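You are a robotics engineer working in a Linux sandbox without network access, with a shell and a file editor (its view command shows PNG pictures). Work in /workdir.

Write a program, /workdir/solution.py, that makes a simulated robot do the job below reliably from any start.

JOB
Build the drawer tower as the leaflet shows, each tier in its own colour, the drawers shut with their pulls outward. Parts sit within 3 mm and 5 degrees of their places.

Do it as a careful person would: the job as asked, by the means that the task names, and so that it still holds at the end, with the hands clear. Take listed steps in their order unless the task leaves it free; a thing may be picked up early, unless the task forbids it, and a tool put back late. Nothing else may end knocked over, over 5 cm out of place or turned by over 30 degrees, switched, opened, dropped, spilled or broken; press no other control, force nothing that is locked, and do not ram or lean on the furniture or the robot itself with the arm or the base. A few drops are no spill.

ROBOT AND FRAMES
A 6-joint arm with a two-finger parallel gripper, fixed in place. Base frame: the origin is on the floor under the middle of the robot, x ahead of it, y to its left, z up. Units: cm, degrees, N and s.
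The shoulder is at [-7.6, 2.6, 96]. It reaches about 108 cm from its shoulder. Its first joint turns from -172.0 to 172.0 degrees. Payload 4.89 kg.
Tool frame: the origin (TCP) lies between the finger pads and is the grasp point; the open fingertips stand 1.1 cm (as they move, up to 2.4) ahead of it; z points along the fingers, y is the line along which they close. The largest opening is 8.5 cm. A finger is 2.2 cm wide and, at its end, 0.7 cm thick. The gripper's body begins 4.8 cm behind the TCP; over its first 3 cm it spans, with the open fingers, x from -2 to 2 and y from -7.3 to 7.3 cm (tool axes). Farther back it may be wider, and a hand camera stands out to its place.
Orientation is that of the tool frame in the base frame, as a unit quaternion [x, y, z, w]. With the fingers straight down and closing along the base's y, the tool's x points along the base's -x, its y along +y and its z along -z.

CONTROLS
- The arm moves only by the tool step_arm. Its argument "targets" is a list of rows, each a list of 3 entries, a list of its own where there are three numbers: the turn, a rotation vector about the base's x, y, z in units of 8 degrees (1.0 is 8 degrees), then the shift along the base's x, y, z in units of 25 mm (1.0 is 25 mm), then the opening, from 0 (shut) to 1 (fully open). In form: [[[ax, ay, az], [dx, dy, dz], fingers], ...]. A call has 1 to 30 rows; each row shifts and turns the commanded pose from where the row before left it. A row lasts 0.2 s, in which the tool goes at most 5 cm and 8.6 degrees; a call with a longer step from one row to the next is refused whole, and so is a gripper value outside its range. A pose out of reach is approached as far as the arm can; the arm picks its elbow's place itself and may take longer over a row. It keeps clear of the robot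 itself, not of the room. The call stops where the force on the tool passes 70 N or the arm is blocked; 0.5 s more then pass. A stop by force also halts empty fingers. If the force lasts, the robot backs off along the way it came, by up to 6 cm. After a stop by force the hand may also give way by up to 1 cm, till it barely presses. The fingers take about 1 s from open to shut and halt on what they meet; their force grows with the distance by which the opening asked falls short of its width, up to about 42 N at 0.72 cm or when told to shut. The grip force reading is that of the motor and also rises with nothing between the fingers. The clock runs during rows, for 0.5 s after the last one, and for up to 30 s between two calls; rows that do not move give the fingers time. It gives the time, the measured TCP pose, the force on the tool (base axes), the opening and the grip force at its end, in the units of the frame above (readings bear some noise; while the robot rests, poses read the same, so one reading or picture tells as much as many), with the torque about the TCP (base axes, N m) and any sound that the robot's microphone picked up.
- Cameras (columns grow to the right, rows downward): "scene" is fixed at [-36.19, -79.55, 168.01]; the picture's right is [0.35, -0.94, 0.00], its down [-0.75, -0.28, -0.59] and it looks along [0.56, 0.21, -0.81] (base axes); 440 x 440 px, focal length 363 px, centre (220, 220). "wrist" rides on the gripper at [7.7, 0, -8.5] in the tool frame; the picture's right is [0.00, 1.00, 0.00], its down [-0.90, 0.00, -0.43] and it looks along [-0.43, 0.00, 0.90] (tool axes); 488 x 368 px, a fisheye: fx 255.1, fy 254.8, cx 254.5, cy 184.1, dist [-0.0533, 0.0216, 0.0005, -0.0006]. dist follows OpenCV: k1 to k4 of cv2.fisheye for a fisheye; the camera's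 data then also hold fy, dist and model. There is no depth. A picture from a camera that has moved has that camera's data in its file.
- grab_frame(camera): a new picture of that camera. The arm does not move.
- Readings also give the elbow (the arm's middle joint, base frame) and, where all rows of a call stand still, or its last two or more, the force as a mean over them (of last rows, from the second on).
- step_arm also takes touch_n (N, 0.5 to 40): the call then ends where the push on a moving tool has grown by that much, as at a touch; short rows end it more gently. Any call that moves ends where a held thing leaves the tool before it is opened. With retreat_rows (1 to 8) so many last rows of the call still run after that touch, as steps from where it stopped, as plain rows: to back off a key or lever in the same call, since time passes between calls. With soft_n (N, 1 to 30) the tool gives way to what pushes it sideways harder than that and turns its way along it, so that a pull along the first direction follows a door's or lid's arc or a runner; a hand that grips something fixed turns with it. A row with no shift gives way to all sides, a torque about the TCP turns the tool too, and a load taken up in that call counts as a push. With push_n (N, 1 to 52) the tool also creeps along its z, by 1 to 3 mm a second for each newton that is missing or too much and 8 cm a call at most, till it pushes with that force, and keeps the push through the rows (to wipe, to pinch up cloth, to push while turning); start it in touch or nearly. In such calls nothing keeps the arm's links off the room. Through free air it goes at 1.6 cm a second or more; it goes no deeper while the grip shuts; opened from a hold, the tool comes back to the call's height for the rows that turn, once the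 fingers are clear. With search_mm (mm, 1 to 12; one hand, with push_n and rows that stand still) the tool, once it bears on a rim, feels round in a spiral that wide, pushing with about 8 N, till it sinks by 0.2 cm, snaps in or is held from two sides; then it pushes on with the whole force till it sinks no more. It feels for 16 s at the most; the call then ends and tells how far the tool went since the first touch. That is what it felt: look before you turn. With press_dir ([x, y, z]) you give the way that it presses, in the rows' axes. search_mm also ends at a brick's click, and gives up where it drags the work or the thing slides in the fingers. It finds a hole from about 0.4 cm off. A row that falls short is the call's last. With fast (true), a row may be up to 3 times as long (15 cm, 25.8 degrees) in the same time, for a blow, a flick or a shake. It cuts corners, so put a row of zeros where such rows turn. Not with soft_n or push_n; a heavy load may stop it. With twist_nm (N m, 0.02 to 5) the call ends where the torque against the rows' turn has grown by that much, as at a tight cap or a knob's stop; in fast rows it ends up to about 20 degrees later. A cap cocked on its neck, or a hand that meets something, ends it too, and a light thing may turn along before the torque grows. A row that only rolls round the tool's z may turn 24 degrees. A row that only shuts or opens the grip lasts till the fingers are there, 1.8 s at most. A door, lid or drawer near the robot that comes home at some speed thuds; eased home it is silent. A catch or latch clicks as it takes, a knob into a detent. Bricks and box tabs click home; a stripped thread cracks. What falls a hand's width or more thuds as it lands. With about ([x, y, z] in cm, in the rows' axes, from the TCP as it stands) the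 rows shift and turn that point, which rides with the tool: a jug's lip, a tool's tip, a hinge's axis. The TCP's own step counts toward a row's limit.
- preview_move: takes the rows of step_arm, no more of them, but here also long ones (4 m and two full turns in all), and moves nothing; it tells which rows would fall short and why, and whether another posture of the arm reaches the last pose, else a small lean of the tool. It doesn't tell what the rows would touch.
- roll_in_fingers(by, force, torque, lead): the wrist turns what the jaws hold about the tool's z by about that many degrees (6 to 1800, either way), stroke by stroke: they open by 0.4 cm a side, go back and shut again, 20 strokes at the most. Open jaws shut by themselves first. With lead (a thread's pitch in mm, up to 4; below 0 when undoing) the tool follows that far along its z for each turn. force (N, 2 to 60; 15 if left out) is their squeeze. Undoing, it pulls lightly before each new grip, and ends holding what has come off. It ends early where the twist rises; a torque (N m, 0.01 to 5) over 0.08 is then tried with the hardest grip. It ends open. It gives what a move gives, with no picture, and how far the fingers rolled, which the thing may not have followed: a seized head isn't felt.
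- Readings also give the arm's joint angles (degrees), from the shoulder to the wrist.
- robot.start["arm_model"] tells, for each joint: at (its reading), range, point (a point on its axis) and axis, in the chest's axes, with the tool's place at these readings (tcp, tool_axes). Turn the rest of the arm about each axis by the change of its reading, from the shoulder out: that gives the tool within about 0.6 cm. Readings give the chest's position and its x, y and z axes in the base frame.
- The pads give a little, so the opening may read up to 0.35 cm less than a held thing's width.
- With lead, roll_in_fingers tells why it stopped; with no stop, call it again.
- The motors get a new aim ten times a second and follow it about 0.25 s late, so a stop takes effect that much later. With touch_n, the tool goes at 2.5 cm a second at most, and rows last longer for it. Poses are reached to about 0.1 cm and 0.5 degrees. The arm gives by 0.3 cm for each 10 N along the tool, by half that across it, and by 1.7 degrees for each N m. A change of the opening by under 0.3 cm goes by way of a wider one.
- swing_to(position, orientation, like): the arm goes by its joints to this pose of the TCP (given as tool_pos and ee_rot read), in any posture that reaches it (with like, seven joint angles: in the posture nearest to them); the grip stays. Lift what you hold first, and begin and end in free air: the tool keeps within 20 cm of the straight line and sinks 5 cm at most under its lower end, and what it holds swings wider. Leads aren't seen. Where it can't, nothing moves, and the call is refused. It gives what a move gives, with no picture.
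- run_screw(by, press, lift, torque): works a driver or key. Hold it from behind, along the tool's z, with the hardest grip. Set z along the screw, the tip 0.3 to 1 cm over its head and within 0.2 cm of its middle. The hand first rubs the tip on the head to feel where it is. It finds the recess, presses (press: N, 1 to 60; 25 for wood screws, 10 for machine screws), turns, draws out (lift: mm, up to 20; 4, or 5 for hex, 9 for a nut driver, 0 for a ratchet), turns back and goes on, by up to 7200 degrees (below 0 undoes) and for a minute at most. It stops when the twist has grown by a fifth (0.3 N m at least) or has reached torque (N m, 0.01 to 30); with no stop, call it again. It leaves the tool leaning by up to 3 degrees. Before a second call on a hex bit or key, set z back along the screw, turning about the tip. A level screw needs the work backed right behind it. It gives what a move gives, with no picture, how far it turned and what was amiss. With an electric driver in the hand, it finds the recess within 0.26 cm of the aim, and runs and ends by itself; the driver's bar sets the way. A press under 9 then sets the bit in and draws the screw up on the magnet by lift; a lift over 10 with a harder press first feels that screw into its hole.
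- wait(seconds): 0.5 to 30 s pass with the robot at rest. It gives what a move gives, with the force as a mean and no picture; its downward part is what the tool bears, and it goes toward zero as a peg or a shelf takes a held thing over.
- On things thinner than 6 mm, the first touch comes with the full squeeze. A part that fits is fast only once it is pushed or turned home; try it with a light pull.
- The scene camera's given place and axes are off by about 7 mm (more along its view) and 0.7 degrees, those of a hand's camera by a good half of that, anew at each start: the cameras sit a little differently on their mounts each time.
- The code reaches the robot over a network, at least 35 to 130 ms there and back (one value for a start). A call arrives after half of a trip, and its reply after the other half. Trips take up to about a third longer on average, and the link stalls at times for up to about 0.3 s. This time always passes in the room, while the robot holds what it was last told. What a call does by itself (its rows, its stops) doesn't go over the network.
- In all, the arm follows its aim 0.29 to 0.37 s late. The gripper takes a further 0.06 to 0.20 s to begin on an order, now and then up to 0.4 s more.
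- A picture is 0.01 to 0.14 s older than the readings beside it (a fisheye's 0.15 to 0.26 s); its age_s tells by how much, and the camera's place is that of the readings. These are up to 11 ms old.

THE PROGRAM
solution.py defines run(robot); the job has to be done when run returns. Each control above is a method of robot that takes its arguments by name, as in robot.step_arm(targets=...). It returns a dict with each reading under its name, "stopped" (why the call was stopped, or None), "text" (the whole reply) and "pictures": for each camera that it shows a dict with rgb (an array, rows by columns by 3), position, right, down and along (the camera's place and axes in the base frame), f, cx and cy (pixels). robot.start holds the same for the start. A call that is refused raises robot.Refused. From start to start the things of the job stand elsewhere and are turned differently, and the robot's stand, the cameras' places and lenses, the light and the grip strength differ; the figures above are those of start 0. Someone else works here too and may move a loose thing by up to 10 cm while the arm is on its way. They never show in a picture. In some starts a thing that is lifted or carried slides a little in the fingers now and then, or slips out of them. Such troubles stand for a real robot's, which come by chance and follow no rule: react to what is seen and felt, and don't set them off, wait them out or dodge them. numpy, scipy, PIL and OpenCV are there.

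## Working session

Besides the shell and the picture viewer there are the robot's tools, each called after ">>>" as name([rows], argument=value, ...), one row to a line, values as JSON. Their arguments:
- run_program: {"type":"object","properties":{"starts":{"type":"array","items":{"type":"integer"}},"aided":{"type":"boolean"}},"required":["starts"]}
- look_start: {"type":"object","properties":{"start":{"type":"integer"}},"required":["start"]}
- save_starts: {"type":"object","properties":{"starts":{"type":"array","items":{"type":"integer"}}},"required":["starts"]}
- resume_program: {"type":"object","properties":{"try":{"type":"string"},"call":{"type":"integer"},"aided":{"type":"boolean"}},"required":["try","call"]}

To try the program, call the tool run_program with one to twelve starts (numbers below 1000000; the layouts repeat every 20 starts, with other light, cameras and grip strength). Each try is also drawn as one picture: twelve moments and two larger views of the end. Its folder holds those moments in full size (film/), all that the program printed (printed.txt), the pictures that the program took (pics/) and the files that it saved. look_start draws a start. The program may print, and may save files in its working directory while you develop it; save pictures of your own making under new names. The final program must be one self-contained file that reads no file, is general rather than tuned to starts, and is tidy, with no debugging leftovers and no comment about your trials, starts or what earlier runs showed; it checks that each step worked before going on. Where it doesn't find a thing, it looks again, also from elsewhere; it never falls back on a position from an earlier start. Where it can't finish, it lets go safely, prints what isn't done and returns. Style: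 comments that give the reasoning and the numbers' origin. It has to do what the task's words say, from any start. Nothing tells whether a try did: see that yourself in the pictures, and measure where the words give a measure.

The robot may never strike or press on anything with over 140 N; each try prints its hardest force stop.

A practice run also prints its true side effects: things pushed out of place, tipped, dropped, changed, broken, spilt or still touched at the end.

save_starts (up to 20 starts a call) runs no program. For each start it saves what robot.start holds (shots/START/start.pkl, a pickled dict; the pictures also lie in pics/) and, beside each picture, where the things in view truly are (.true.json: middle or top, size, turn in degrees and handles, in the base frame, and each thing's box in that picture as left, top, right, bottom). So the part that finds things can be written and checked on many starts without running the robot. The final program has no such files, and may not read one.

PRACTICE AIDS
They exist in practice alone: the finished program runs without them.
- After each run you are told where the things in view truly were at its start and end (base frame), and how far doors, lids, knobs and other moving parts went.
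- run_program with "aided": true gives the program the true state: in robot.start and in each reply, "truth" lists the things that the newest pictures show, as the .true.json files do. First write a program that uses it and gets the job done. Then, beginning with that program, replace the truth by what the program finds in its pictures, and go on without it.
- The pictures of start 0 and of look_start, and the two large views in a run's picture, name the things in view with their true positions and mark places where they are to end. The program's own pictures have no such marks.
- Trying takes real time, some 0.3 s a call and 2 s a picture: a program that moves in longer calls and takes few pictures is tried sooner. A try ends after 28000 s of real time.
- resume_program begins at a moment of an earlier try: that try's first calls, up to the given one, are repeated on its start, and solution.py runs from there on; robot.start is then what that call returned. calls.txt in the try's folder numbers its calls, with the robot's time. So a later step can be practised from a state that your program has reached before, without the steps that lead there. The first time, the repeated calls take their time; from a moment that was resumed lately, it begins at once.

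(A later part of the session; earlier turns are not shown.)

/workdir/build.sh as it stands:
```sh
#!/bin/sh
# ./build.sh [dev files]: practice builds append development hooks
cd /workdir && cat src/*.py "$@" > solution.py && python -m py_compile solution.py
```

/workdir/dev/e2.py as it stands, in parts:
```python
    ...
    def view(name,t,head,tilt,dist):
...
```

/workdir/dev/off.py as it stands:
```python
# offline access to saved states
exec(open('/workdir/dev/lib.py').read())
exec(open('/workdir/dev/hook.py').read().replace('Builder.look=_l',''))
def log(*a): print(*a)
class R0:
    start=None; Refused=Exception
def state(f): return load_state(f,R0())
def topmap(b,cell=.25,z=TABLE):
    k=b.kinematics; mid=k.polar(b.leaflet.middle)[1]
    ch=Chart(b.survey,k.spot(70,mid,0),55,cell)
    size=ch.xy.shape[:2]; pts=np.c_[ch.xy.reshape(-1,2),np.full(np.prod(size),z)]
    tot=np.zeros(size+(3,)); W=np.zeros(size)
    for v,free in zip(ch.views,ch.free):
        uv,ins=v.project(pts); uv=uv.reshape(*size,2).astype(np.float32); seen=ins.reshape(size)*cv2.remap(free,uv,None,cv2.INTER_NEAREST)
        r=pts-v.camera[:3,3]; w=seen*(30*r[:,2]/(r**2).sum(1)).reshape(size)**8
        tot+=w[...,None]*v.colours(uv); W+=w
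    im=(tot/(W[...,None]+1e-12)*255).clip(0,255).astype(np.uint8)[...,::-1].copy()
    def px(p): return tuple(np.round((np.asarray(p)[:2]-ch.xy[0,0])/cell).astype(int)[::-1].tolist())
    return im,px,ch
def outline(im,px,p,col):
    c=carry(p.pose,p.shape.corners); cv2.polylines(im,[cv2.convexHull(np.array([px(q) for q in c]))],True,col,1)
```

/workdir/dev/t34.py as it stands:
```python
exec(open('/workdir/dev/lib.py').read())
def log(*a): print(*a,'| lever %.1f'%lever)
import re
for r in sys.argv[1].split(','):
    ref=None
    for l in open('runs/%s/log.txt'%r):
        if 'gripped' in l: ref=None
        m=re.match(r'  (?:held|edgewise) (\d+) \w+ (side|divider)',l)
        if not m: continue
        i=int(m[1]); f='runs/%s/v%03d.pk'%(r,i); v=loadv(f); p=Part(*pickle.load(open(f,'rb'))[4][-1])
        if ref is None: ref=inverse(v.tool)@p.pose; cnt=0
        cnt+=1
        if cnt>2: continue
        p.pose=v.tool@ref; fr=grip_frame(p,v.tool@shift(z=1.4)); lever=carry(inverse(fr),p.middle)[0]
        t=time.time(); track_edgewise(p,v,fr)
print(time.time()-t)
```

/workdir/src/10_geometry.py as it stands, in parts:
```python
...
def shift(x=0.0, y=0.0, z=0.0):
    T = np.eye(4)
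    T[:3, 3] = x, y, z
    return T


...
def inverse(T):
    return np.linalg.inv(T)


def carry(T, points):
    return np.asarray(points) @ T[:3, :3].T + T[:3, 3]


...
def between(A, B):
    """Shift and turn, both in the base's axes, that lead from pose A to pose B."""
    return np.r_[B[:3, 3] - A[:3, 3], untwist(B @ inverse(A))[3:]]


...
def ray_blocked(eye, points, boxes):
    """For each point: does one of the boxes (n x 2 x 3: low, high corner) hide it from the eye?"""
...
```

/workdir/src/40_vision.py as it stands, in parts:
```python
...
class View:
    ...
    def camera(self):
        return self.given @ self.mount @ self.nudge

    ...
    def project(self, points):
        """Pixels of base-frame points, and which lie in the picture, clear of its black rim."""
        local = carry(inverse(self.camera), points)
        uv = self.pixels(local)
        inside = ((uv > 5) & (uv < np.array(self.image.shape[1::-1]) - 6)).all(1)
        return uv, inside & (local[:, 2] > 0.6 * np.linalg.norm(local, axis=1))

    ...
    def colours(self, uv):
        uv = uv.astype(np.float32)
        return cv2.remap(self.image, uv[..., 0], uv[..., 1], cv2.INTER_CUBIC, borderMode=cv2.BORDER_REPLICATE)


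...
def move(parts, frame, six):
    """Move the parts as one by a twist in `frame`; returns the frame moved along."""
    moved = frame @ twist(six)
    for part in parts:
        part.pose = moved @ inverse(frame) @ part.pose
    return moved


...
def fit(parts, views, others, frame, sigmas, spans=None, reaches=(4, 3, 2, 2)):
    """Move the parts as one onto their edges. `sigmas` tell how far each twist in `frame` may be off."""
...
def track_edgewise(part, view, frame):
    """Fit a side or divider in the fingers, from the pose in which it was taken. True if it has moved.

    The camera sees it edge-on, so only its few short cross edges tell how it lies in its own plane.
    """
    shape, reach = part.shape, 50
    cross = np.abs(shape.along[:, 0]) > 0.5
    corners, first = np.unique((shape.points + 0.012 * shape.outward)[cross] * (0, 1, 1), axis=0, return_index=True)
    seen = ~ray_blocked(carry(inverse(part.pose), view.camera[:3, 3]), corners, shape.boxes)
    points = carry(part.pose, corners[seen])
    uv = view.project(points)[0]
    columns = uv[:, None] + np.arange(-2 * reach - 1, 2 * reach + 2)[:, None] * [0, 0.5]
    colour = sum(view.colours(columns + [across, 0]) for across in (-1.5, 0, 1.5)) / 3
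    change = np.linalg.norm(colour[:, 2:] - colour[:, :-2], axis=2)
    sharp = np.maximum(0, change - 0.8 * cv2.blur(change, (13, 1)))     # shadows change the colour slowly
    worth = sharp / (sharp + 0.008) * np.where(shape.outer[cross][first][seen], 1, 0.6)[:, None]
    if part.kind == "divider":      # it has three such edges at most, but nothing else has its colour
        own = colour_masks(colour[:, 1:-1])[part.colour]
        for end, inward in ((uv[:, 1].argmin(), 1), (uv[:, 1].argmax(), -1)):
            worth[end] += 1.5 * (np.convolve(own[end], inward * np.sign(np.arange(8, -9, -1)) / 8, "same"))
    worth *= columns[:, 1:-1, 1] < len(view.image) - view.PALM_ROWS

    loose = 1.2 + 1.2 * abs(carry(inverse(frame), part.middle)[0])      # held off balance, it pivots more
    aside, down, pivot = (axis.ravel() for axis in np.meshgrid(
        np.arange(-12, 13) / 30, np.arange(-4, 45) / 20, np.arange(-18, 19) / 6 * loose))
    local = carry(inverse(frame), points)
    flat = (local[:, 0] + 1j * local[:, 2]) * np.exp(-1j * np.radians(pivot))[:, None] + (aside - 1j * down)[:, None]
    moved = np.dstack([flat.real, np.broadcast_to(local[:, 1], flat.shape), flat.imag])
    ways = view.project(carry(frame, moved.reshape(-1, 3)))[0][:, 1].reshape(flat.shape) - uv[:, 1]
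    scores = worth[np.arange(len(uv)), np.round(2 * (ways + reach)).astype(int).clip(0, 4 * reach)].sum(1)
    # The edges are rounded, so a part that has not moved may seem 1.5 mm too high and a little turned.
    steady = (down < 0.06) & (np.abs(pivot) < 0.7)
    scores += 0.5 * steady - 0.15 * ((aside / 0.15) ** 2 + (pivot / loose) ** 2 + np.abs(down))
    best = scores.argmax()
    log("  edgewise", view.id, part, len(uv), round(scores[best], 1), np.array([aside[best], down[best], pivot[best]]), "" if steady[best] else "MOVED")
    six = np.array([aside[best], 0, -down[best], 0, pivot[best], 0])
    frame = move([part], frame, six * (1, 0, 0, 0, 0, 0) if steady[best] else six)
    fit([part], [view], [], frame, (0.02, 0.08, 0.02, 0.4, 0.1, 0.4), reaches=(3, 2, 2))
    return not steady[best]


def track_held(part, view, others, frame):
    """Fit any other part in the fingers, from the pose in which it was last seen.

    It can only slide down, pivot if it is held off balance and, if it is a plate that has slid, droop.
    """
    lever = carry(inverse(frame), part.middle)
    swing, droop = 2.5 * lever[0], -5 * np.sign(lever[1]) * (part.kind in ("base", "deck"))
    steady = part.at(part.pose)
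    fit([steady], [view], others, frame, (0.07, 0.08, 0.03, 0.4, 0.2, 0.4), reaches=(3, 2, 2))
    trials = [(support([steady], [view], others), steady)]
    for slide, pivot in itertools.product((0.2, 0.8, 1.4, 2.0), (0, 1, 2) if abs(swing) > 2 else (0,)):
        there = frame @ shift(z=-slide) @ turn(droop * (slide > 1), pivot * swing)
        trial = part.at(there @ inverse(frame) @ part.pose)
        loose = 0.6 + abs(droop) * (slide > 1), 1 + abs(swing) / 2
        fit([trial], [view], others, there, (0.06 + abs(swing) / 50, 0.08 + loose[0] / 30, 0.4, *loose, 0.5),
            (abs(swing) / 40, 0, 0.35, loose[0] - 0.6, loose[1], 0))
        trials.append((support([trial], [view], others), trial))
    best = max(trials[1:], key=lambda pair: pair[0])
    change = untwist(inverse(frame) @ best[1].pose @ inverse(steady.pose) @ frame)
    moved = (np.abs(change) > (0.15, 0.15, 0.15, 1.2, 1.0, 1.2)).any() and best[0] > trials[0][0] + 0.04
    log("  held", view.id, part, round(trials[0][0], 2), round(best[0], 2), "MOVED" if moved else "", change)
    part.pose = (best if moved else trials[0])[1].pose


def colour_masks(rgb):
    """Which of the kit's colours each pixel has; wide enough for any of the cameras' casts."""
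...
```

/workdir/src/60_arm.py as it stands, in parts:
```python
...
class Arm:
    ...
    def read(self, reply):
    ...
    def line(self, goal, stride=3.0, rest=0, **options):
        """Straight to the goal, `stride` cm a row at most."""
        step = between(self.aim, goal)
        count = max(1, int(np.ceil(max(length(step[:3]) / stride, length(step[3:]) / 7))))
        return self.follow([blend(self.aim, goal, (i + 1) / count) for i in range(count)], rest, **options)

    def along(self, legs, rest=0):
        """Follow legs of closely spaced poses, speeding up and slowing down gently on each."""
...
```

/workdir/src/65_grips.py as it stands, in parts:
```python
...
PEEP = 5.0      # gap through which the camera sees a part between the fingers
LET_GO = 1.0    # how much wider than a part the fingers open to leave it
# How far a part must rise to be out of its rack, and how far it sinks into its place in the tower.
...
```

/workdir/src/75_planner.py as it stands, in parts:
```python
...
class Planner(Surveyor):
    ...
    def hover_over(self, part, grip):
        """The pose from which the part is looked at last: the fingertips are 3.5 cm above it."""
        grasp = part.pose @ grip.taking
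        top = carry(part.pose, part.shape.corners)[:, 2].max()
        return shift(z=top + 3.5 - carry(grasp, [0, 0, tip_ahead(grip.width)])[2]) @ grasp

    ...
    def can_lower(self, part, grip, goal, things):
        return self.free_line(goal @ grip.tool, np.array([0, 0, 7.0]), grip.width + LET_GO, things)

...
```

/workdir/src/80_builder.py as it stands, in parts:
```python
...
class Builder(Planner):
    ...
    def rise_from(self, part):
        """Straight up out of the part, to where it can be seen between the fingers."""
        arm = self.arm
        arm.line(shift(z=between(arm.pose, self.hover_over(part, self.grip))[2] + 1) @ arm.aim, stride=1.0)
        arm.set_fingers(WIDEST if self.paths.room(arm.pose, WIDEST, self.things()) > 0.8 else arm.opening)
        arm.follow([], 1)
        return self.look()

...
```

View /workdir/v/a.png

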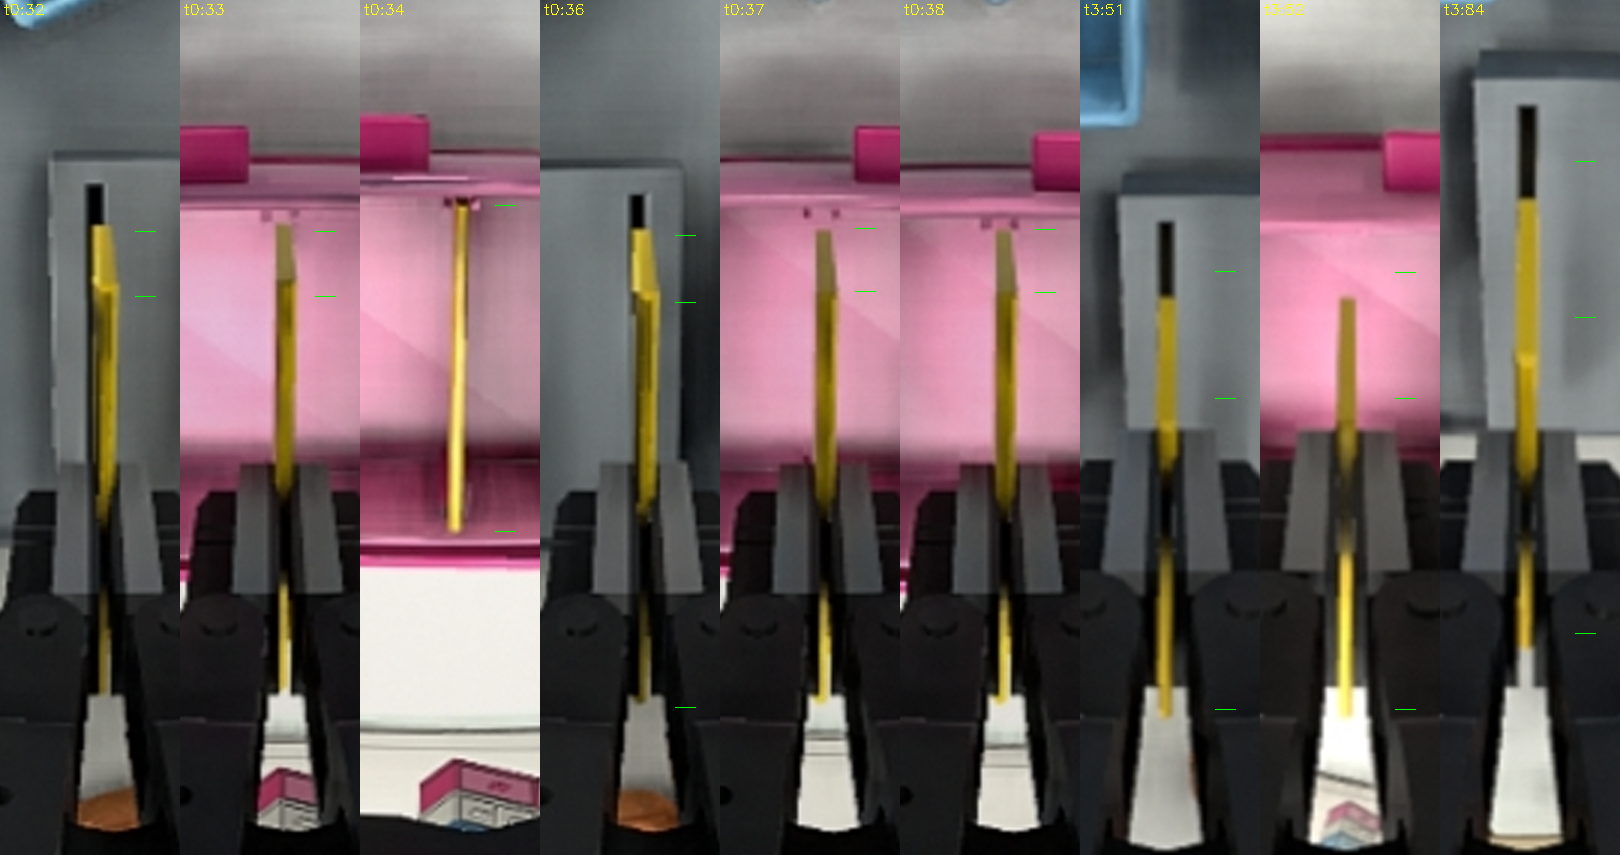

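```bash
cd /workdir && grep -n -A12 "STEP [45] " runs/028_start0/log.txt | cut -c1-190; grep -n "seat" runs/028_start14/log.txt runs/028_start0/log.txt | cut -c1-150
```

```text
61:STEP 4 ('divider', 'yellow') 281.6 call 163
62-plan yellow divider 0.0 [-102.65   53.83   61.35  115.18   90.     32.47] [-72.58  39.77  87.06 126.83  90.   -25.11]
63-  refit 31 yellow divider 0.89 0.0 [-0.1  -0.11 -0.    0.    0.   -0.47]
64-  gripped 0.29 36.6 [ 0.06 -0.04 -0.27] [ 0.1   0.04  0.14  0.26 -0.02  0.15]
65-  lifted 0.29 [0.02 0.06 0.17] 302.2
66-  held 32 yellow divider 0.87 0.88  [ 0.01  0.03 -0.16 -0.32  0.01  0.1 ]
67-  held 33 yellow divider 0.91 0.91  [ 0.01  0.03 -0.71 -0.14 -0.01  0.12]
68-  track 33 pink base [0.84 0.84] [-0.04 -0.02 -0.09]  [-0.   -0.   -0.03]
69-  track 33 pink wide drawer [0.92 0.91] [0.03 0.02 0.07]  [0.   0.   0.01]
70-  seat [-0.02  0.06  0.32 -0.03  0.14 -0.21] 0.29
71-  track 34 pink base [0.95 0.94] [ 0.02 -0.02 -0.11]  [ 0.   -0.   -0.03]
72-  track 34 pink wide drawer [0.89 0.89] [-0.01 -0.09  0.1 ]  [-0.   -0.02  0.04]
73-  check 34 yellow divider 0.87 [ 0.02 -0.02 -0.    0.04 -0.04  0.25]
74:STEP 5 ('divider', 'yellow') 328.5 call 194
75-plan yellow divider 0.0 [-100.86   56.72   55.64  112.37   90.     34.39] [-75.59  40.85  85.04 125.89  90.   -28.09]
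76-  refit 35 yellow divider 0.9 0.0 [-0.08 -0.18 -0.    0.    0.   -0.33]
77-  gripped 0.31 36.9 [-1.73  2.68  0.25] [ 0.07 -0.07 -0.07  0.04 -0.11  0.09]
78-  lifted 0.24 [0.23 0.41 0.22] 345.3
79-  held 36 yellow divider 0.77 0.86 MOVED [-0.    0.01 -0.45  0.18 -0.03 -0.08]
80-  held 37 yellow divider 0.87 0.89  [ 0.01  0.02 -0.71 -0.18 -0.    0.06]
81-  track 37 pink base [0.89 0.87] [0.02 0.01 0.05]  [0.   0.   0.01]
82-  track 37 pink wide drawer [0.9  0.89] [-0.06 -0.02 -0.32]  [-0.   -0.   -0.04]
83-  seat [ 0.04 -0.14  3.47  0.02 -0.05 -0.02] 0.24
84-  held 38 yellow divider 0.89 0.91  [ 0.    0.   -0.21 -0.07 -0.02  0.01]
85-  seat [ 0.03 -0.06  3.42 -0.33  0.13  0.02] 0.24
86-  held 39 yellow divider 0.89 0.91  [ 0.    0.   -0.21 -0.06 -0.01  0.01]
runs/028_start14/log.txt:55:  seat [ 0.05  0.02  0.6  -0.25 -0.12 -0.01] 0.91
runs/028_start14/log.txt:58:  seat [-0.02  0.01 -0.02  0.14 -0.01 -0.21] 0.91
runs/028_start14/log.txt:69:  seat [ 0.03 -0.    0.59 -0.26  0.12  0.2 ] 0.88
runs/028_start14/log.txt:72:  seat [ 0.03  0.    0.04  0.31 -0.04  0.  ] 0.88
runs/028_start14/log.txt:83:  seat [-0.02 -0.04  0.12  0.06  0.25 -0.11] 0.26
runs/028_start14/log.txt:95:  seat [ 0.06 -0.05  0.54  0.   -0.13 -0.13] 0.28
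runs/028_start14/log.txt:108:  seat [-0.11  0.01  0.15 -0.05  0.2  -0.17] 0.29
runs/028_start14/log.txt:121:  seat [ 0.03 -0.02  0.09 -0.09 -0.07  0.1 ] 0.38
runs/028_start14/log.txt:133:  seat [0.01 0.06 0.02 0.06 0.03 0.2 ] 0.9
runs/028_start14/log.txt:144:  seat [-0.02  0.    0.04 -0.13  0.18 -0.24] 0.87
runs/028_start14/log.txt:156:  seat [ 0.05 -0.01  0.06 -0.06 -0.14  0.07] 0.37
runs/028_start14/log.txt:168:  seat [ 0.01  0.09 -0.    0.35  0.02  0.11] 0.91
runs/028_start14/log.txt:180:  seat [ 0.03 -0.    0.    0.09 -0.04  0.2 ] 0.88
runs/028_start14/log.txt:192:  seat [-0.01 -0.02  0.1   0.07 -0.14  0.06] 0.3
runs/028_start0/log.txt:33:  seat [ 0.02 -0.04  0.54  0.02  0.13 -0.03] 0.89
runs/028_start0/log.txt:36:  seat [-0.03  0.    0.01  0.03  0.   -0.04] 0.89
runs/028_start0/log.txt:47:  seat [ 0.01 -0.03  0.08  0.3   0.01 -0.01] 0.91
runs/028_start0/log.txt:58:  seat [ 0.09  0.01  0.02  0.04  0.15 -0.18] 0.29
runs/028_start0/log.txt:70:  seat [-0.02  0.06  0.32 -0.03  0.14 -0.21] 0.29
runs/028_start0/log.txt:83:  seat [ 0.04 -0.14  3.47  0.02 -0.05 -0.02] 0.24
runs/028_start0/log.txt:85:  seat [ 0.03 -0.06  3.42 -0.33  0.13  0.02] 0.24
runs/028_start0/log.txt:87:  seat [-0.03 -0.    0.49  0.12 -0.05  0.04] 0.24
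runs/028_start0/log.txt:100:  seat [ 0.03 -0.08  0.03 -0.07  0.15  0.18] 0.38
runs/028_start0/log.txt:111:  seat [-0.08  0.11  0.01  0.08  0.1   0.2 ] 0.87
runs/028_start0/log.txt:122:  seat [-0.02  0.   -0.02 -0.07  0.02  0.1 ] 0.87
runs/028_start0/log.txt:134:  seat [0.12 0.01 0.02 0.01 0.28 0.05] 0.41
runs/028_start0/log.txt:145:  seat [-0.09  0.02 -0.01 -0.13  0.12  0.03] 0.9
runs/028_start0/log.txt:156:  seat [ 0.04  0.06 -0.01 -0.1  -0.07  0.12] 0.88
runs/028_start0/log.txt:168:  seat [-0.02 -0.06 -0.02  0.06 -0.01  0.15] 0.31
```

```bash
cd /workdir && python - <<'X'
import re
s=open('src/40_vision.py').read()
old=s[s.index("    shape, reach = part.shape, 50\n"):s.index("def track_held(")]
new='''    shape, reach = part.shape, 50
    fit([part], [view], [], frame, (1e-3, 0.08, 1e-3, 0.4, 1e-3, 0.4), reaches=(3, 2, 2))
    cross = np.abs(shape.along[:, 0]) > 0.5
    corners, first = np.unique((shape.points + 0.012 * shape.outward)[cross] * (0, 1, 1), axis=0, return_index=True)
    seen = ~ray_blocked(carry(inverse(part.pose), view.camera[:3, 3]), corners, shape.boxes)
    points = carry(part.pose, corners[seen])
    uv = view.project(points)[0]
    columns = uv[:, None] + np.arange(-2 * reach - 1, 2 * reach + 2)[:, None] * [0, 0.5]
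    colour = np.mean([view.colours(columns + [across, 0]) for across in np.linspace(-1, 1, 7) * 8 * shape.high[0]], 0)
    change = np.linalg.norm(colour[:, 2:] - colour[:, :-2], axis=2)
    sharp = np.maximum(0, change - 0.8 * cv2.blur(change, (13, 1)))     # shadows change the colour slowly
    worth = sharp / (sharp + 0.012) * np.where(shape.outer[cross][first][seen], 1, 0.6)[:, None]
    if part.kind == "divider":      # it has three such edges at most, but nothing else has its colour
        own = colour_masks(colour[:, 1:-1])[part.colour]
        for end, inward in ((uv[:, 1].argmin(), 1), (uv[:, 1].argmax(), -1)):
            worth[end] += 1.5 * (np.convolve(own[end], inward * np.sign(np.arange(8, -9, -1)) / 8, "same"))
    worth *= columns[:, 1:-1, 1] < len(view.image) - view.PALM_ROWS

    loose = 0.8 + 1.2 * abs(carry(inverse(frame), part.middle)[0])      # held off balance, it pivots more
    aside, down, pivot = (axis.ravel() for axis in np.meshgrid(
        np.arange(-12, 13) / 40, np.arange(-4, 45) / 20, np.arange(-18, 19) / 6 * loose))
    local = carry(inverse(frame), points)
    flat = (local[:, 0] + 1j * local[:, 2]) * np.exp(-1j * np.radians(pivot))[:, None] + (aside - 1j * down)[:, None]
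    moved = np.dstack([flat.real, np.broadcast_to(local[:, 1], flat.shape), flat.imag])
    ways = view.project(carry(frame, moved.reshape(-1, 3)))[0][:, 1].reshape(flat.shape) - uv[:, 1]
    scores = worth[np.arange(len(uv)), np.round(2 * (ways + reach)).astype(int).clip(0, 4 * reach)].sum(1)
    # The edges are rounded, so a part that has not moved may seem 1.5 mm too high and a little turned.
    steady = (down < 0.06) & (np.abs(pivot) < 0.7)
    scores += 0.3 * steady - 0.15 * ((aside / 0.07) ** 2 + (pivot / loose) ** 2 + np.abs(down))
    best = scores.argmax()
    log("  edgewise", view.id, part, len(uv), round(scores[best], 1), np.array([aside[best], down[best], pivot[best]]), "" if steady[best] else "MOVED")
    six = np.array([aside[best], 0, -down[best], 0, pivot[best], 0])
    move([part], frame, six * (1, 0, 0, 0, 0, 0) if steady[best] else six)
    return not steady[best]


'''
s=s.replace(old,new); open('src/40_vision.py','w').write(s)
X
python dev/t34.py 028_start0,028_start14,028_start3 2>&1 | tail -70; grep -n "gripped" runs/028_start3/log.txt | cut -c1-120
```

```text
  edgewise 019 pink side 8 5.5 [0.05 0.05 0.41]  | lever 0.4
  edgewise 020 pink side 8 5.0 [-0.03  0.35 -0.2 ] MOVED | lever 0.4
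  edgewise 024 pink side 8 4.7 [0.05 0.05 0.  ]  | lever 0.5
  edgewise 025 pink side 8 5.4 [ 0.03  0.   -0.48]  | lever 0.5
  edgewise 032 yellow divider 3 5.9 [-0.07  0.05  0.62]  | lever -0.1
  edgewise 033 yellow divider 3 4.7 [-0.03  0.25 -0.46] MOVED | lever -0.1
  edgewise 036 yellow divider 3 5.4 [-0.07  0.05  0.59]  | lever -0.1
  edgewise 037 yellow divider 3 4.6 [ 0.    0.25 -1.03] MOVED | lever -0.1
  edgewise 047 white side 8 5.1 [ 0.   -0.1   0.43]  | lever 0.0
  edgewise 048 white side 8 5.1 [ 0.   -0.1  -0.43]  | lever 0.0
  edgewise 051 white side 8 5.7 [-0.05 -0.1   0.  ]  | lever 0.2
  edgewise 052 white side 8 5.0 [ 0.   -0.05  0.  ]  | lever 0.2
  edgewise 060 blue side 8 4.6 [ 0.03 -0.15  0.15]  | lever 0.1
  edgewise 061 blue side 8 4.6 [-0.07 -0.1  -0.46]  | lever 0.1
  edgewise 064 blue side 8 5.1 [ 0.05  0.05 -0.14]  | lever -0.0
  edgewise 065 blue side 8 5.3 [-0.07 -0.1  -0.42]  | lever -0.0
  edgewise 019 pink side 8 3.7 [ 0.05  0.   -0.13]  | lever 0.0
  edgewise 020 pink side 8 4.0 [ 0.03 -0.15 -0.4 ]  | lever 0.0
  edgewise 024 pink side 8 3.5 [-0.05 -0.05 -0.28]  | lever 0.0
  edgewise 025 pink side 8 4.3 [ 0.   -0.1  -0.14]  | lever 0.0
  edgewise 033 yellow divider 3 5.5 [0.05 0.   0.16]  | lever -0.1
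  edgewise 034 yellow divider 3 3.5 [ 0.05  0.5  -0.31] MOVED | lever -0.1
  edgewise 037 yellow divider 3 5.6 [0.05 0.05 0.16]  | lever 0.1
  edgewise 038 yellow divider 3 3.4 [0.1  0.05 0.32]  | lever 0.1
  edgewise 046 white side 8 4.3 [ 0.   -0.15 -0.58]  | lever -0.1
  edgewise 047 white side 8 3.4 [-0.05 -0.2  -0.58]  | lever -0.1
  edgewise 050 white side 8 4.1 [ 0.   -0.15 -0.59]  | lever 0.1
  edgewise 051 white side 8 3.7 [ 0.07 -0.1  -0.44]  | lever 0.1
  edgewise 059 blue side 8 4.2 [0.   0.05 0.46]  | lever -0.1
  edgewise 060 blue side 8 4.7 [-0.03  0.55 -0.61] MOVED | lever -0.1
  edgewise 063 blue side 8 3.9 [ 0.   -0.15  0.15]  | lever 0.1
  edgewise 064 blue side 8 4.2 [0.03 0.3  0.15] MOVED | lever 0.1
  edgewise 019 pink side 8 5.3 [0.07 0.05 0.  ]  | lever -3.3
  edgewise 020 pink side 8 4.6 [-0.1  -0.1  -3.14] MOVED | lever -3.3
  edgewise 030 pink side 8 4.6 [ 0.05 -0.15  0.  ]  | lever 0.6
  edgewise 031 pink side 8 5.9 [ 0.   -0.15  0.  ]  | lever 0.6
  edgewise 041 yellow divider 3 4.7 [ 0.15  0.05 -0.27]  | lever 0.0
  edgewise 042 yellow divider 3 3.2 [ 0.15  0.05 -0.27]  | lever 0.0
  edgewise 051 yellow divider 3 2.8 [ 0.03 -0.1   0.  ]  | lever 2.1
  edgewise 052 yellow divider 3 3.0 [-0.03 -0.2   0.55]  | lever 2.1
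  edgewise 084 yellow divider 3 2.6 [ 0.07 -0.2  -0.6 ]  | lever 0.3
  edgewise 085 yellow divider 3 2.4 [-0.07  0.4  -0.79] MOVED | lever 0.3
  edgewise 127 yellow divider 3 2.5 [-0.03  1.4  -0.2 ] MOVED | lever 0.3
  edgewise 128 yellow divider 3 1.5 [-0.05  1.45  0.2 ] MOVED | lever 0.3
  edgewise 147 yellow divider 3 2.1 [-0.07  1.4  -0.77] MOVED | lever 0.3
  edgewise 148 yellow divider 3 1.6 [-0.03  1.5  -0.19] MOVED | lever 0.3
0.05825352668762207
25:  gripped 0.4 35.6 [-1.18  1.04  0.78] [-0.1  -0.03  0.01 -0.12  0.22 -0.05]
33:  gripped 0.93 38.0 [-1.26  1.2  -0.03] [ 0.06  0.17  0.04  0.06  0.02 -0.21]
60:  gripped 0.89 39.1 [ 0.19 -0.12  0.05] [-0.09  0.1   0.06  0.2  -0.01 -0.25]
71:  gripped 0.27 34.1 [ 0.26 -0.02 -0.06] [-0.2   0.1   0.11  0.   -0.   -0.19]
88:  gripped 0.27 33.7 [ 0.62 -0.45  0.31] [-0.02  0.11 -0.08  0.18  0.18 -0.11]
105:  gripped 0.34 33.3 [-2.24  3.2   0.27] [-0.12 -0.18  0.08 -0.1  -0.06  0.08]
120:  gripped 0.29 33.1 [-0.24  0.    0.16] [ 0.11 -0.02  0.16 -0.09 -0.06  0.28]
190:  gripped 0.28 33.6 [ 0.59 -0.46  0.14] [ 0.06  0.05  0.06  0.04 -0.03  0.05]
279:  gripped 0.28 33.2 [ 0.02 -0.05 -0.1 ] [ 0.06 -0.01  0.02 -0.06 -0.44 -0.14]
322:  gripped 0.31 34.2 [-2.72  3.82  0.28] [ 0.04 -0.04 -0.04 -0.13  0.47  0.1 ]
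```

```bash
cd /workdir && cat dev/sim.py dev/refind.py; cat src/50_finding.py
```

```text
# offline dry run of the job's planning: a teleporting robot, perfect perception
exec(open('/workdir/dev/off.py').read())
VERB='-v' in sys.argv
def log(*a):
    if VERB or a[0] in('TROUBLE',): print(*a)
def note(*a): pass
class Fake:
    Refused=ZeroDivisionError
    def __init__(s,b): s.b=b; s.n=0; s.t=0; s.pose=b.arm.pose.copy(); s.gap=b.arm.gap; s.worst=[]; s.grab=None
    def step_arm(s,targets,touch_n=None,**k):
        b=s.b; s.n+=1; stop=None
        for r,d,g in targets:
            assert length(d)*2.5<=5 and length(r)*8<=8.6,(r,d)
            new=nudged(s.pose,np.r_[np.array(d)*2.5,np.array(r)*8])
            if touch_n and b.held is not None and s.floor is not None and (new@b.in_hand)[2,3]<s.floor-.02:
                stop='touched as much as was asked'; break
            q=b.kinematics.joints(new)
            if q is None: print('  UNREACHABLE row',new[:3,3],b.arm.joints,sys._getframe(2).f_code.co_name,sys._getframe(3).f_code.co_name)
            else: s.q=q
            s.pose=new; s.t+=max(.2,length(d)*2.5/2.5 if touch_n else 0)
            s.gap=g*WIDEST if g>0 or s.grab is None else s.grab
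            rm=b.paths.room(new,max(s.gap,0),[p for p in b.things() if p is not s.target],None,s.q,0.3)
            if rm<0.05: s.worst.append((round(rm,2),len(b.built),sys._getframe(2).f_code.co_name,sys._getframe(3).f_code.co_name))
        s.t+=.7
        return {'stopped':stop,'text':'','time':s.t,'tool_pos':s.pose[:3,3]-b.arm.offset,'ee_rot':Rotation.from_matrix(s.pose[:3,:3]).as_quat(),'finger_gap':s.gap,'finger_force':0,'force':[0,0,0],'joint angles':np.insert(s.q,2,0)}
class V: id=0
class Dry(Builder):
    def look(s):
        if s.held is not None: s.held.pose=s.arm.pose@s.in_hand
        return V()
    def refit(s,p,v): return True
    def measure_held(s): return s.look()
    def measure_built(s,*a): pass
    def measure_error(s,p,v): return np.zeros(6)
    def pick(s,p,g):
        s.robot.grab=g.width; s.robot.target=p; s.robot.floor=None; s.picks.append(round(g.cost,1)); super().pick(p,g); s.robot.grab=g.width
    def set_down(s,goal):
        s.robot.floor=goal[2,3]; s.picks[-1]=(s.picks[-1],); super().set_down(goal); s.robot.floor=None
    def feel_in(s,goal):
        s.robot.floor=goal[2,3]; r=super().feel_in(goal); s.robot.floor=None; return r
    def shut(s,d): s.robot.grab=None; s.robot.target=d; super().shut(d)
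    def recover(s): raise Trouble('no recovery offline')
TRIES=1
def dry(n,prep=None):
    t0=time.time(); b=state('st2/%d.st'%n); b.kinematics.limits[2,0]=10; b.__class__=Dry; b.picks=[]
    b.robot=b.arm.robot=r=Fake(b); r.floor=r.target=None; r.q=b.arm.joints; b.arm.aim=b.arm.pose
    if prep: prep(b)
    try: b.build(); b.withdraw(); res='ok'
    except Trouble as t: res='FAILED at %d'%len(b.built)
    site=(np.round(b.kinematics.polar(b.tower[:3,3]))-[0,round(b.ahead)],round(wrap(yaw_of(b.tower)+90-b.kinematics.polar(b.tower[:3,3])[1]))) if b.built else None
    print(n,res,site,'robot s',round(r.t),'cpu',round(time.time()-t0),str(b.picks).replace('np.float64',''),sorted(set(r.worst))[:3],flush=True)
    im,px,ch=topmap(b)
    for p in b.vacated: outline(im,px,p,(0,255,0))
    for p in b.built[:1]+b.built[13:14]: outline(im,px,p,(0,0,255))
    cv2.putText(im,str(n),(3,24),0,.9,(0,255,255),2); cv2.imwrite('/tmp/f%d.png'%n,im)
    return b
if __name__=='__main__':
    for n in [int(a) for a in sys.argv[1:] if a[0]!='-']: dry(n)
# re-run the finding on the saved surveys, compare with the truth, save as st2/N.st
exec(open('/workdir/dev/off.py').read())
def log(*a): pass
def truth(st):
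    out={}
    for f in glob.glob('/workdir/shots/%d/pics/*.true.json'%(st%20)):
        for t in json.load(open(f))['things']: out[tuple(t['centre'])]=t
    return list(out.values())
for n in map(int,sys.argv[1:]):
    t0=time.time(); b=state('st/%d.st'%n); old=b.loose; b.loose=[]; b.vacated=[]; b.leaflet.place=None
    b.find_missing(b.whole_chart(b.survey,.35)); err=[]
    for t in truth(n):
        p=min(b.loose,key=lambda p:length(p.middle-t['centre'])); d=p.middle-t['centre']; y=wrap(yaw_of(p.pose)-t['yaw'])
        if p.kind in ALIKE: y=wrap(2*y)/2
        if length(d)>.2 or abs(y)>1.5: err.append((t['name'],d.round(2),round(y)))
    sc=sorted((round(judge(p,nearest_views(p,b.survey,4),b.things(p)),2),str(p)) for p in b.loose)
    b.surveyed=[p.at(p.pose) for p in b.things()]
    print(n,len(b.survey),'lacking',b.lacking(),err,[(float(a),c) for a,c in sc[:3]],round(time.time()-t0),flush=True)
    save_state(b,'st2/%d.st'%n)
# ---------------------------------------------------------------------------
# Finding: pictures are laid flat onto level planes, where templates are slid over them.
# ---------------------------------------------------------------------------

class Chart:
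    """Maps of colours and of edges, for any height, averaged over the views."""

    DIRECTIONS = 12

    def __init__(self, views, spots, margin, cell, hiders=()):
        """It covers the spots and `margin` around them. What the `hiders` hide is left out."""
        self.views, self.cell, self.hiders, self.layers = views, cell, hiders, {}
        spots = np.atleast_2d(spots)[:, :2]
        axes = [np.arange(a - margin, b + margin, cell) for a, b in zip(spots.min(0), spots.max(0))]
        self.xy = np.stack(np.meshgrid(*axes, indexing="ij"), -1)
        self.free = [view.uncovered() for view in views]

    def layer(self, z):
        """Keys are the colours' names, the numbers of the edges' directions, and "seen"."""
        if z not in self.layers:
            size, sums = self.xy.shape[:2], collections.defaultdict(float)
            points = np.c_[self.xy.reshape(-1, 2), np.full(np.prod(size), z)]
            for view, free in zip(self.views, self.free):
                uv, inside = view.project(points)
                for part in self.hiders:
                    back, outline = inverse(part.pose), part.shape.outline + [[-0.4], [0.4]]
                    inside &= ~ray_blocked(carry(back, view.camera[:3, 3]), carry(back, points), outline)
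                uv = uv.reshape(*size, 2).astype(np.float32)
                seen = inside.reshape(size) * cv2.remap(free, uv, None, cv2.INTER_NEAREST)
                # A view counts less the farther off and the more aslant it is.
                rays = points - view.camera[:3, 3]
                weight = (seen * (30 * rays[:, 2] / (rays ** 2).sum(1)).reshape(size) ** 4).astype(np.float32)
                if weight.any():
                    sums["seen"] += weight
                    for key, value in self.features(view.colours(uv)):
                        sums[key] += weight * value
            total = sums.pop("seen", np.zeros(size, np.float32))
            self.layers[z] = collections.defaultdict(lambda: 0 * total, seen=total)
            self.layers[z].update({key: value / (total + 1e-6) for key, value in sums.items()})
        return self.layers[z]

    def features(self, flat):
        for colour, mask in colour_masks(flat).items():
            yield colour, cv2.blur(mask.astype(np.float32), (3, 3))
        gx, gy = (cv2.Sobel(flat, -1, *order, scale=1 / 8) for order in ((0, 1), (1, 0)))
        cosine, sine = (cv2.GaussianBlur(part.sum(2), (0, 0), 0.8) for part in (gx * gx - gy * gy, 2 * gx * gy))
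        for i in range(self.DIRECTIONS):
            angle = 2 * np.pi * i / self.DIRECTIONS
            across = np.maximum(0, -float(np.cos(angle)) * cosine - float(np.sin(angle)) * sine)
            strength = across / (across + 0.02 ** 2)
            # Only edges within some 20 degrees of this direction count.
            yield i, strength * (across / (np.hypot(cosine, sine) + 1e-9)) ** 2

    def places(self, template, yaws, count):
        """The best places (score, pose) for a template of rows (x, y, z, colour or direction, weight)."""
        xy = np.array([row[:2] for row in template])
        margin = int(np.linalg.norm(xy, axis=1).max() / self.cell) + 2
        padded, size, peaks = {}, self.xy.shape[:2], []
        for yaw in yaws:
            score = np.zeros(size, np.float32)
            offsets = np.round(xy @ turn(z=yaw)[:2, :2].T / self.cell).astype(int) + margin
            for (i, j), (_, _, z, feature, weight) in zip(offsets, template):
                if not isinstance(feature, str):
                    feature = round((feature + yaw) * self.DIRECTIONS / 180) % self.DIRECTIONS
                key = round(z), feature, weight
                if key not in padded:
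                    padded[key] = np.pad(np.float32(weight) * self.layer(round(z))[feature], margin)
                score += padded[key][i:i + size[0], j:j + size[1]]
            cells = np.argwhere((score == cv2.dilate(score, np.ones((7, 7)))) & (score > 0.6 * score.max()))
            peaks += [(score[i, j], *self.xy[i, j], yaw) for i, j in cells]
        best = []
        for score, x, y, yaw in sorted(peaks, reverse=True):
            if all(np.hypot(x - b[1], y - b[2]) > 1.6 or abs(wrap(yaw - b[3])) > 25 for b in best):
                best.append((score, x, y, yaw))
                if len(best) == count:
                    break
        return [(score, shift(x, y) @ turn(z=yaw)) for score, x, y, yaw in best]


# The leaflet is an A3 sheet that leans back by 30 degrees. These are its coloured pictures and
# some blank spots, in cm to the right of and up from the middle of its lower edge.
LEAFLET_MARKS = {
    "blue": [(10, 4.5), (14.5, 3), (9, 7), (-4, 6), (-16, 4.7), (-8, 14), (8, 13.5), (16, 13.5), (0, 13.3)],
    "pink": [(14.2, 6.2), (-4, 2.3), (-2.8, 7.7), (-13, 8.5), (-16, 1.8), (-16, 11), (-8, 11), (0, 11), (8, 11),
             (16, 11), (-16, 21), (-8, 20.3), (0, 20.5), (8, 20), (16.5, 19.8)],
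    "white": [(3, 5), (-9.5, 5), (18.5, 4), (12, 28.5), (-12, 2), (4, 12), (-4, 13), (12, 12), (-4, 19), (4, 19)]}


def find_leaflet(views, hub):
    """The leaflet, or None unless at least half of its marks are seen."""
    template = [(a, b * 0.5, TABLE + b * 0.866, colour, 1 / 34)
                for colour, marks in LEAFLET_MARKS.items() for a, b in marks]
    chart = Chart(views, hub, 130, 0.8)
    share, pose = chart.places(template, range(-180, 180, 3), 1)[0]
    return Part("leaflet", "white", shift(z=TABLE) @ pose @ turn(x=-30)) if share > 0.5 else None


def resting(kind, attitude):
    """The pose of a part in this attitude, with its middle over the origin, between table and tray."""
    shape = SHAPES[kind]
    middle, lowest = carry(attitude, shape.middle), carry(attitude, shape.corners)[:, 2].min()
    return shift(-middle[0], -middle[1], TABLE + TRAY / 2 - lowest) @ attitude


def template_of(part):
    """The level edges and the coloured spots that the part shows from above."""
    shape, rows = part.shape, []
    eye = carry(inverse(part.pose), part.middle + [0, 0, 200])
    points, along = carry(part.pose, shape.points), shape.along @ part.pose[:3, :3].T
    keep = (shape.outer & (np.abs(along[:, 2]) < 0.1) & (shape.outward @ part.pose[2, :3] > 0)
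            & ~ray_blocked(eye, shape.points + 0.02 * shape.outward, shape.boxes))
    for point, way in zip(points[keep], along[keep]):
        if all(length(point - row[:3]) > 0.9 for row in rows):
            rows.append((*point, np.degrees(np.arctan2(way[1], way[0]))))
    spots = carry(part.pose, shape.spots[~ray_blocked(eye, shape.spots, shape.boxes)])
    colour = part.colour
    if colour == "white":       # in shade it is as grey as the trays, so only faces in full light count
        spots, colour = spots[box_distance(carry(inverse(part.pose), spots - [0, 0, 0.04]), shape.boxes) < 0], "bright"
    spots = spots[spots[:, 2] > TABLE + 0.45]
    spots = spots[::len(spots) // 24 + 1]
    # The few edges across a long part tell more than the many along it.
    counts = collections.Counter(round(row[3]) % 180 for row in rows)
    weights = np.array([counts[round(row[3]) % 180] ** -0.6 for row in rows])
    return ([(*row, 0.6 * weight / weights.sum()) for row, weight in zip(rows, weights)]
            + [(*spot, colour, 0.4 / len(spots)) for spot in spots])


def clash(a, b, slack):
    """Would the two parts reach into each other's outlines by more than `slack`, or be one and the same?"""
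    return length(a.middle - b.middle) < 1.5 or any(
        (box_distance(carry(inverse(q.pose) @ p.pose, p.shape.balls[:, :3]), q.shape.outline) - p.shape.balls[:, 3]).min() < -slack
        for p, q in ((a, b), (b, a)))


def shown(part, view, others=()):
    """The share of the part that the view should show."""
    return view.visible(carry(part.pose, part.shape.balls[::3, :3]), others).mean()


def nearest_views(part, views, count):
    """The views that show most of the part, and largest."""
    return sorted(views, key=lambda view: shown(part, view) / length(part.middle - view.camera[:3, 3]))[-count:]


def underside(part):
    """Height of the surface on which the part stands."""
    return carry(part.pose, part.shape.corners)[:, 2].min() - {"base": FEET, "side": 0.1}.get(part.kind, 0)


def in_rack(part):
    return part.kind in RACKED and tilt_of(part.pose) < 3 and abs(underside(part) - TABLE - TRAY) < 0.2


def levelled(part, level=None):
    """The part's pose with its underside at this level, or else on the table or a tray, whichever is nearer."""
    height = underside(part) - TABLE
    return shift(z=(TRAY * (height > TRAY / 2) if level is None else level) - height) @ part.pose


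BORNE_OUT = 0.62    # parts in their true places score 0.75 to 0.98


def judge(part, views, others):
    """How well the pictures bear out the part in its place, from 0 to 1."""
    return support([part], views, others) * min(1, colour_share(part, views, others) / 0.7)


def face_about(part, views, others):
    """Only a pull or a low wall tells front from back, so weigh both ways, over all views so far."""
    if part.kind not in ALIKE:
        twin = part.at(part.pose @ turn(z=180))
        # An edge that is seen speaks for a pose about as much as a missing one against it.
        part.facing += np.subtract(tally([part], views, others), tally([twin], views, others)) @ [1, -0.45]
        if part.facing < 0:
            part.pose, part.facing = twin.pose, -part.facing


def likely_places(kind, colour, chart, attitudes=(np.eye(4),)):
    """Poses at which the chart looks like such a part, best first."""
    guesses, turns = [], 360 // len(ALIKE.get(kind, [0]))
    for attitude in attitudes:
        model = Part(kind, colour, resting(kind, attitude))
        yaws = range(0, 360 if tilt_of(attitude) else turns, 5)
        guesses += [(score, pose @ model.pose) for score, pose in chart.places(template_of(model), yaws, 40)]
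    return [pose for _, pose in sorted(guesses, key=lambda guess: -guess[0])]


def settled(guess, views, others):
    """The guess fitted to the views, on the table or on a tray, whichever they bear out better."""
    racked = guess.kind in RACKED and tilt_of(guess.pose) < 20      # the racks stand on a tray
    tries = [guess.at(levelled(guess, level)) for level in ((TRAY,) if racked else (0, TRAY))]
    for part in tries:      # the chart may take a thin part's lower edge for its upper one
        fit([part], views, others, resting_frame(part), (1, 1, 0.02, 1e-3, 1e-3, 6),
            (1.3 if racked else 0.7, 0.7, 0, 0, 0, 4), (3, 2, 2))
    return max(tries, key=lambda part: support([part], views, others))


def confirm(kind, colour, count, poses, views, others):
    """Fit the first few guesses that lie clear of the `others`; returns up to `count` true parts."""
    guesses = (Part(kind, colour, pose) for pose in poses)
    guesses = (part for part in guesses if not any(clash(part, other, 0.6) for other in others))
    scored, found = [], []
    for guess in itertools.islice(guesses, 3 + 3 * count):
        near = nearest_views(guess, views, 4)
        part = settled(guess, near, others)
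        if judge(part, near, others) > 0.4:     # from nearer by, a second fit may get it right
            part = max(part, settled(part, near, others), key=lambda part: support([part], near, others))
            face_about(part, nearest_views(part, views, 6), others)
            scored.append((judge(part, near, others), part))
    for score, part in sorted(scored, key=lambda pair: -pair[0]):
        if score > BORNE_OUT and len(found) < count and not any(clash(part, other, 0.3) for other in found + others):
            found.append(part)
    return found


def bare_spots(views, around, reach, things, vacated):
    """A measure for points: how far inside the bare table they lie, or inside a `vacated` part's place."""
    chart = Chart(views, around, reach, 0.5, things)
    layer, size = chart.layer(TABLE), chart.xy.shape[:2]

    def distance(part):
        cells = np.dstack([chart.xy, np.full(size, part.middle[2])]).reshape(-1, 3)
        return box_distance(carry(inverse(part.pose), cells), part.shape.outline).reshape(size)

    shaded = np.min([distance(part) for part in things], 0) < 4       # shadows have edges too
    plain = np.max([layer[i] for i in range(chart.DIRECTIONS)], 0) < 0.5
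    bare = np.where(shaded, layer["bright"] > 0.7, (layer["bright"] > 0.85) & plain)
    for part in vacated:
        on_table = underside(part) < TABLE + TRAY / 2       # on a tray, its rim may be hidden right behind the part
        bare |= distance(part) < (np.where(layer["seen"] > 0, 1.5, 3) if on_table else 0.5)
    bare = np.pad(cv2.morphologyEx(bare.astype(np.uint8), cv2.MORPH_CLOSE, np.ones((2, 2)))[1:-1, 1:-1], 1)
    inside = cv2.distanceTransform(bare, cv2.DIST_L2, 5) * chart.cell

    def depth(points):
        index = np.round((points[..., :2] - chart.xy[0, 0]) / chart.cell).astype(int).clip(0, np.array(size) - 1)
        return inside[index[..., 0], index[..., 1]]
    return depth
```

```bash
cd /workdir && sed -i 's/def refit(s,p,v): return True/def refit(s,p,v,e=0): return True/' dev/sim.py && (python dev/refind.py 3 14 2 > /tmp/rf.txt 2>&1 &  python dev/sim.py 0 1 > /tmp/sim.txt 2>&1; wait); cat /tmp/rf.txt /tmp/sim.txt; ./build.sh dev/hook.py
```

```text
3 13 lacking [] [] [(0.82, 'pink side'), (0.83, 'pink side'), (0.86, 'blue side')] 33
14 13 lacking [] [] [(0.74, 'white small drawer'), (0.75, 'pink cup'), (0.77, 'white side')] 30
2 13 lacking [] [('side panel', array([ 0.01, -0.2 , -0.02]), 0)] [(0.77, 'white side'), (0.78, 'white small drawer'), (0.84, 'blue top')] 30
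  UNREACHABLE row [ 34.12 -68.42  87.67] [-72.96  73.38  21.24  57.35 105.7  -19.58] line rise_from
  UNREACHABLE row [ 34.12 -68.42  87.67] [-72.96  73.4   11.89  48.02 105.7  -19.58] set_fingers rise_from
  UNREACHABLE row [ 34.12 -68.42  87.67] [-72.96  73.4   11.89  48.02 105.7  -19.58] rise_from seat
  UNREACHABLE row [ 34.12 -68.42  87.67] [-72.96  73.4   11.89  48.02 105.7  -19.58] set_fingers pick
0 ok (array([70., -4.]), 15) robot s 689 cpu 61 [(0.0,), 2.0, 4.0, 0.0, 0.0, 0.0, 0.0, 0.0, 1.0, 0.0, 0.0, 0.0, 0.0, (0.0,), 1.5, (5.5,), 1.5, 0.5, 0.5, 3.0] []
1 ok (array([75., -3.]), 0) robot s 651 cpu 47 [(0.0,), 2.0, 3.0, 0.0, 0.0, 3.0, 0.0, 0.0, 1.0, 0.0, 0.0, 0.0, 0.0, 1.5, (0.0,), 1.5, 0.5, 0.5, 3.0] []
```

```bash
cd /workdir && python - <<'X'
s=open('src/80_builder.py').read()
old="""        arm.line(shift(z=between(arm.pose, self.hover_over(part, self.grip))[2] + 1) @ arm.aim, stride=1.0)
"""
new="""        rise = between(arm.pose, self.hover_over(part, self.grip))[2] + 1
        arm.line(shift(z=min(rise, HEADROOM)) @ arm.aim, stride=1.0)
"""
assert old in s
open('src/80_builder.py','w').write(s.replace(old,new))
s=open('src/75_planner.py').read()
s=s.replace("np.array([0, 0, 7.0])","np.array([0, 0, HEADROOM])"); open('src/75_planner.py','w').write(s)
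s=open('src/65_grips.py').read()
s=s.replace("LET_GO = 1.0 ","HEADROOM = 7.0  # the hand rises so far to come clear of a side\nLET_GO = 1.0 "); open('src/65_grips.py','w').write(s)
X
./build.sh dev/hook.py
```

```text
(no output)
```

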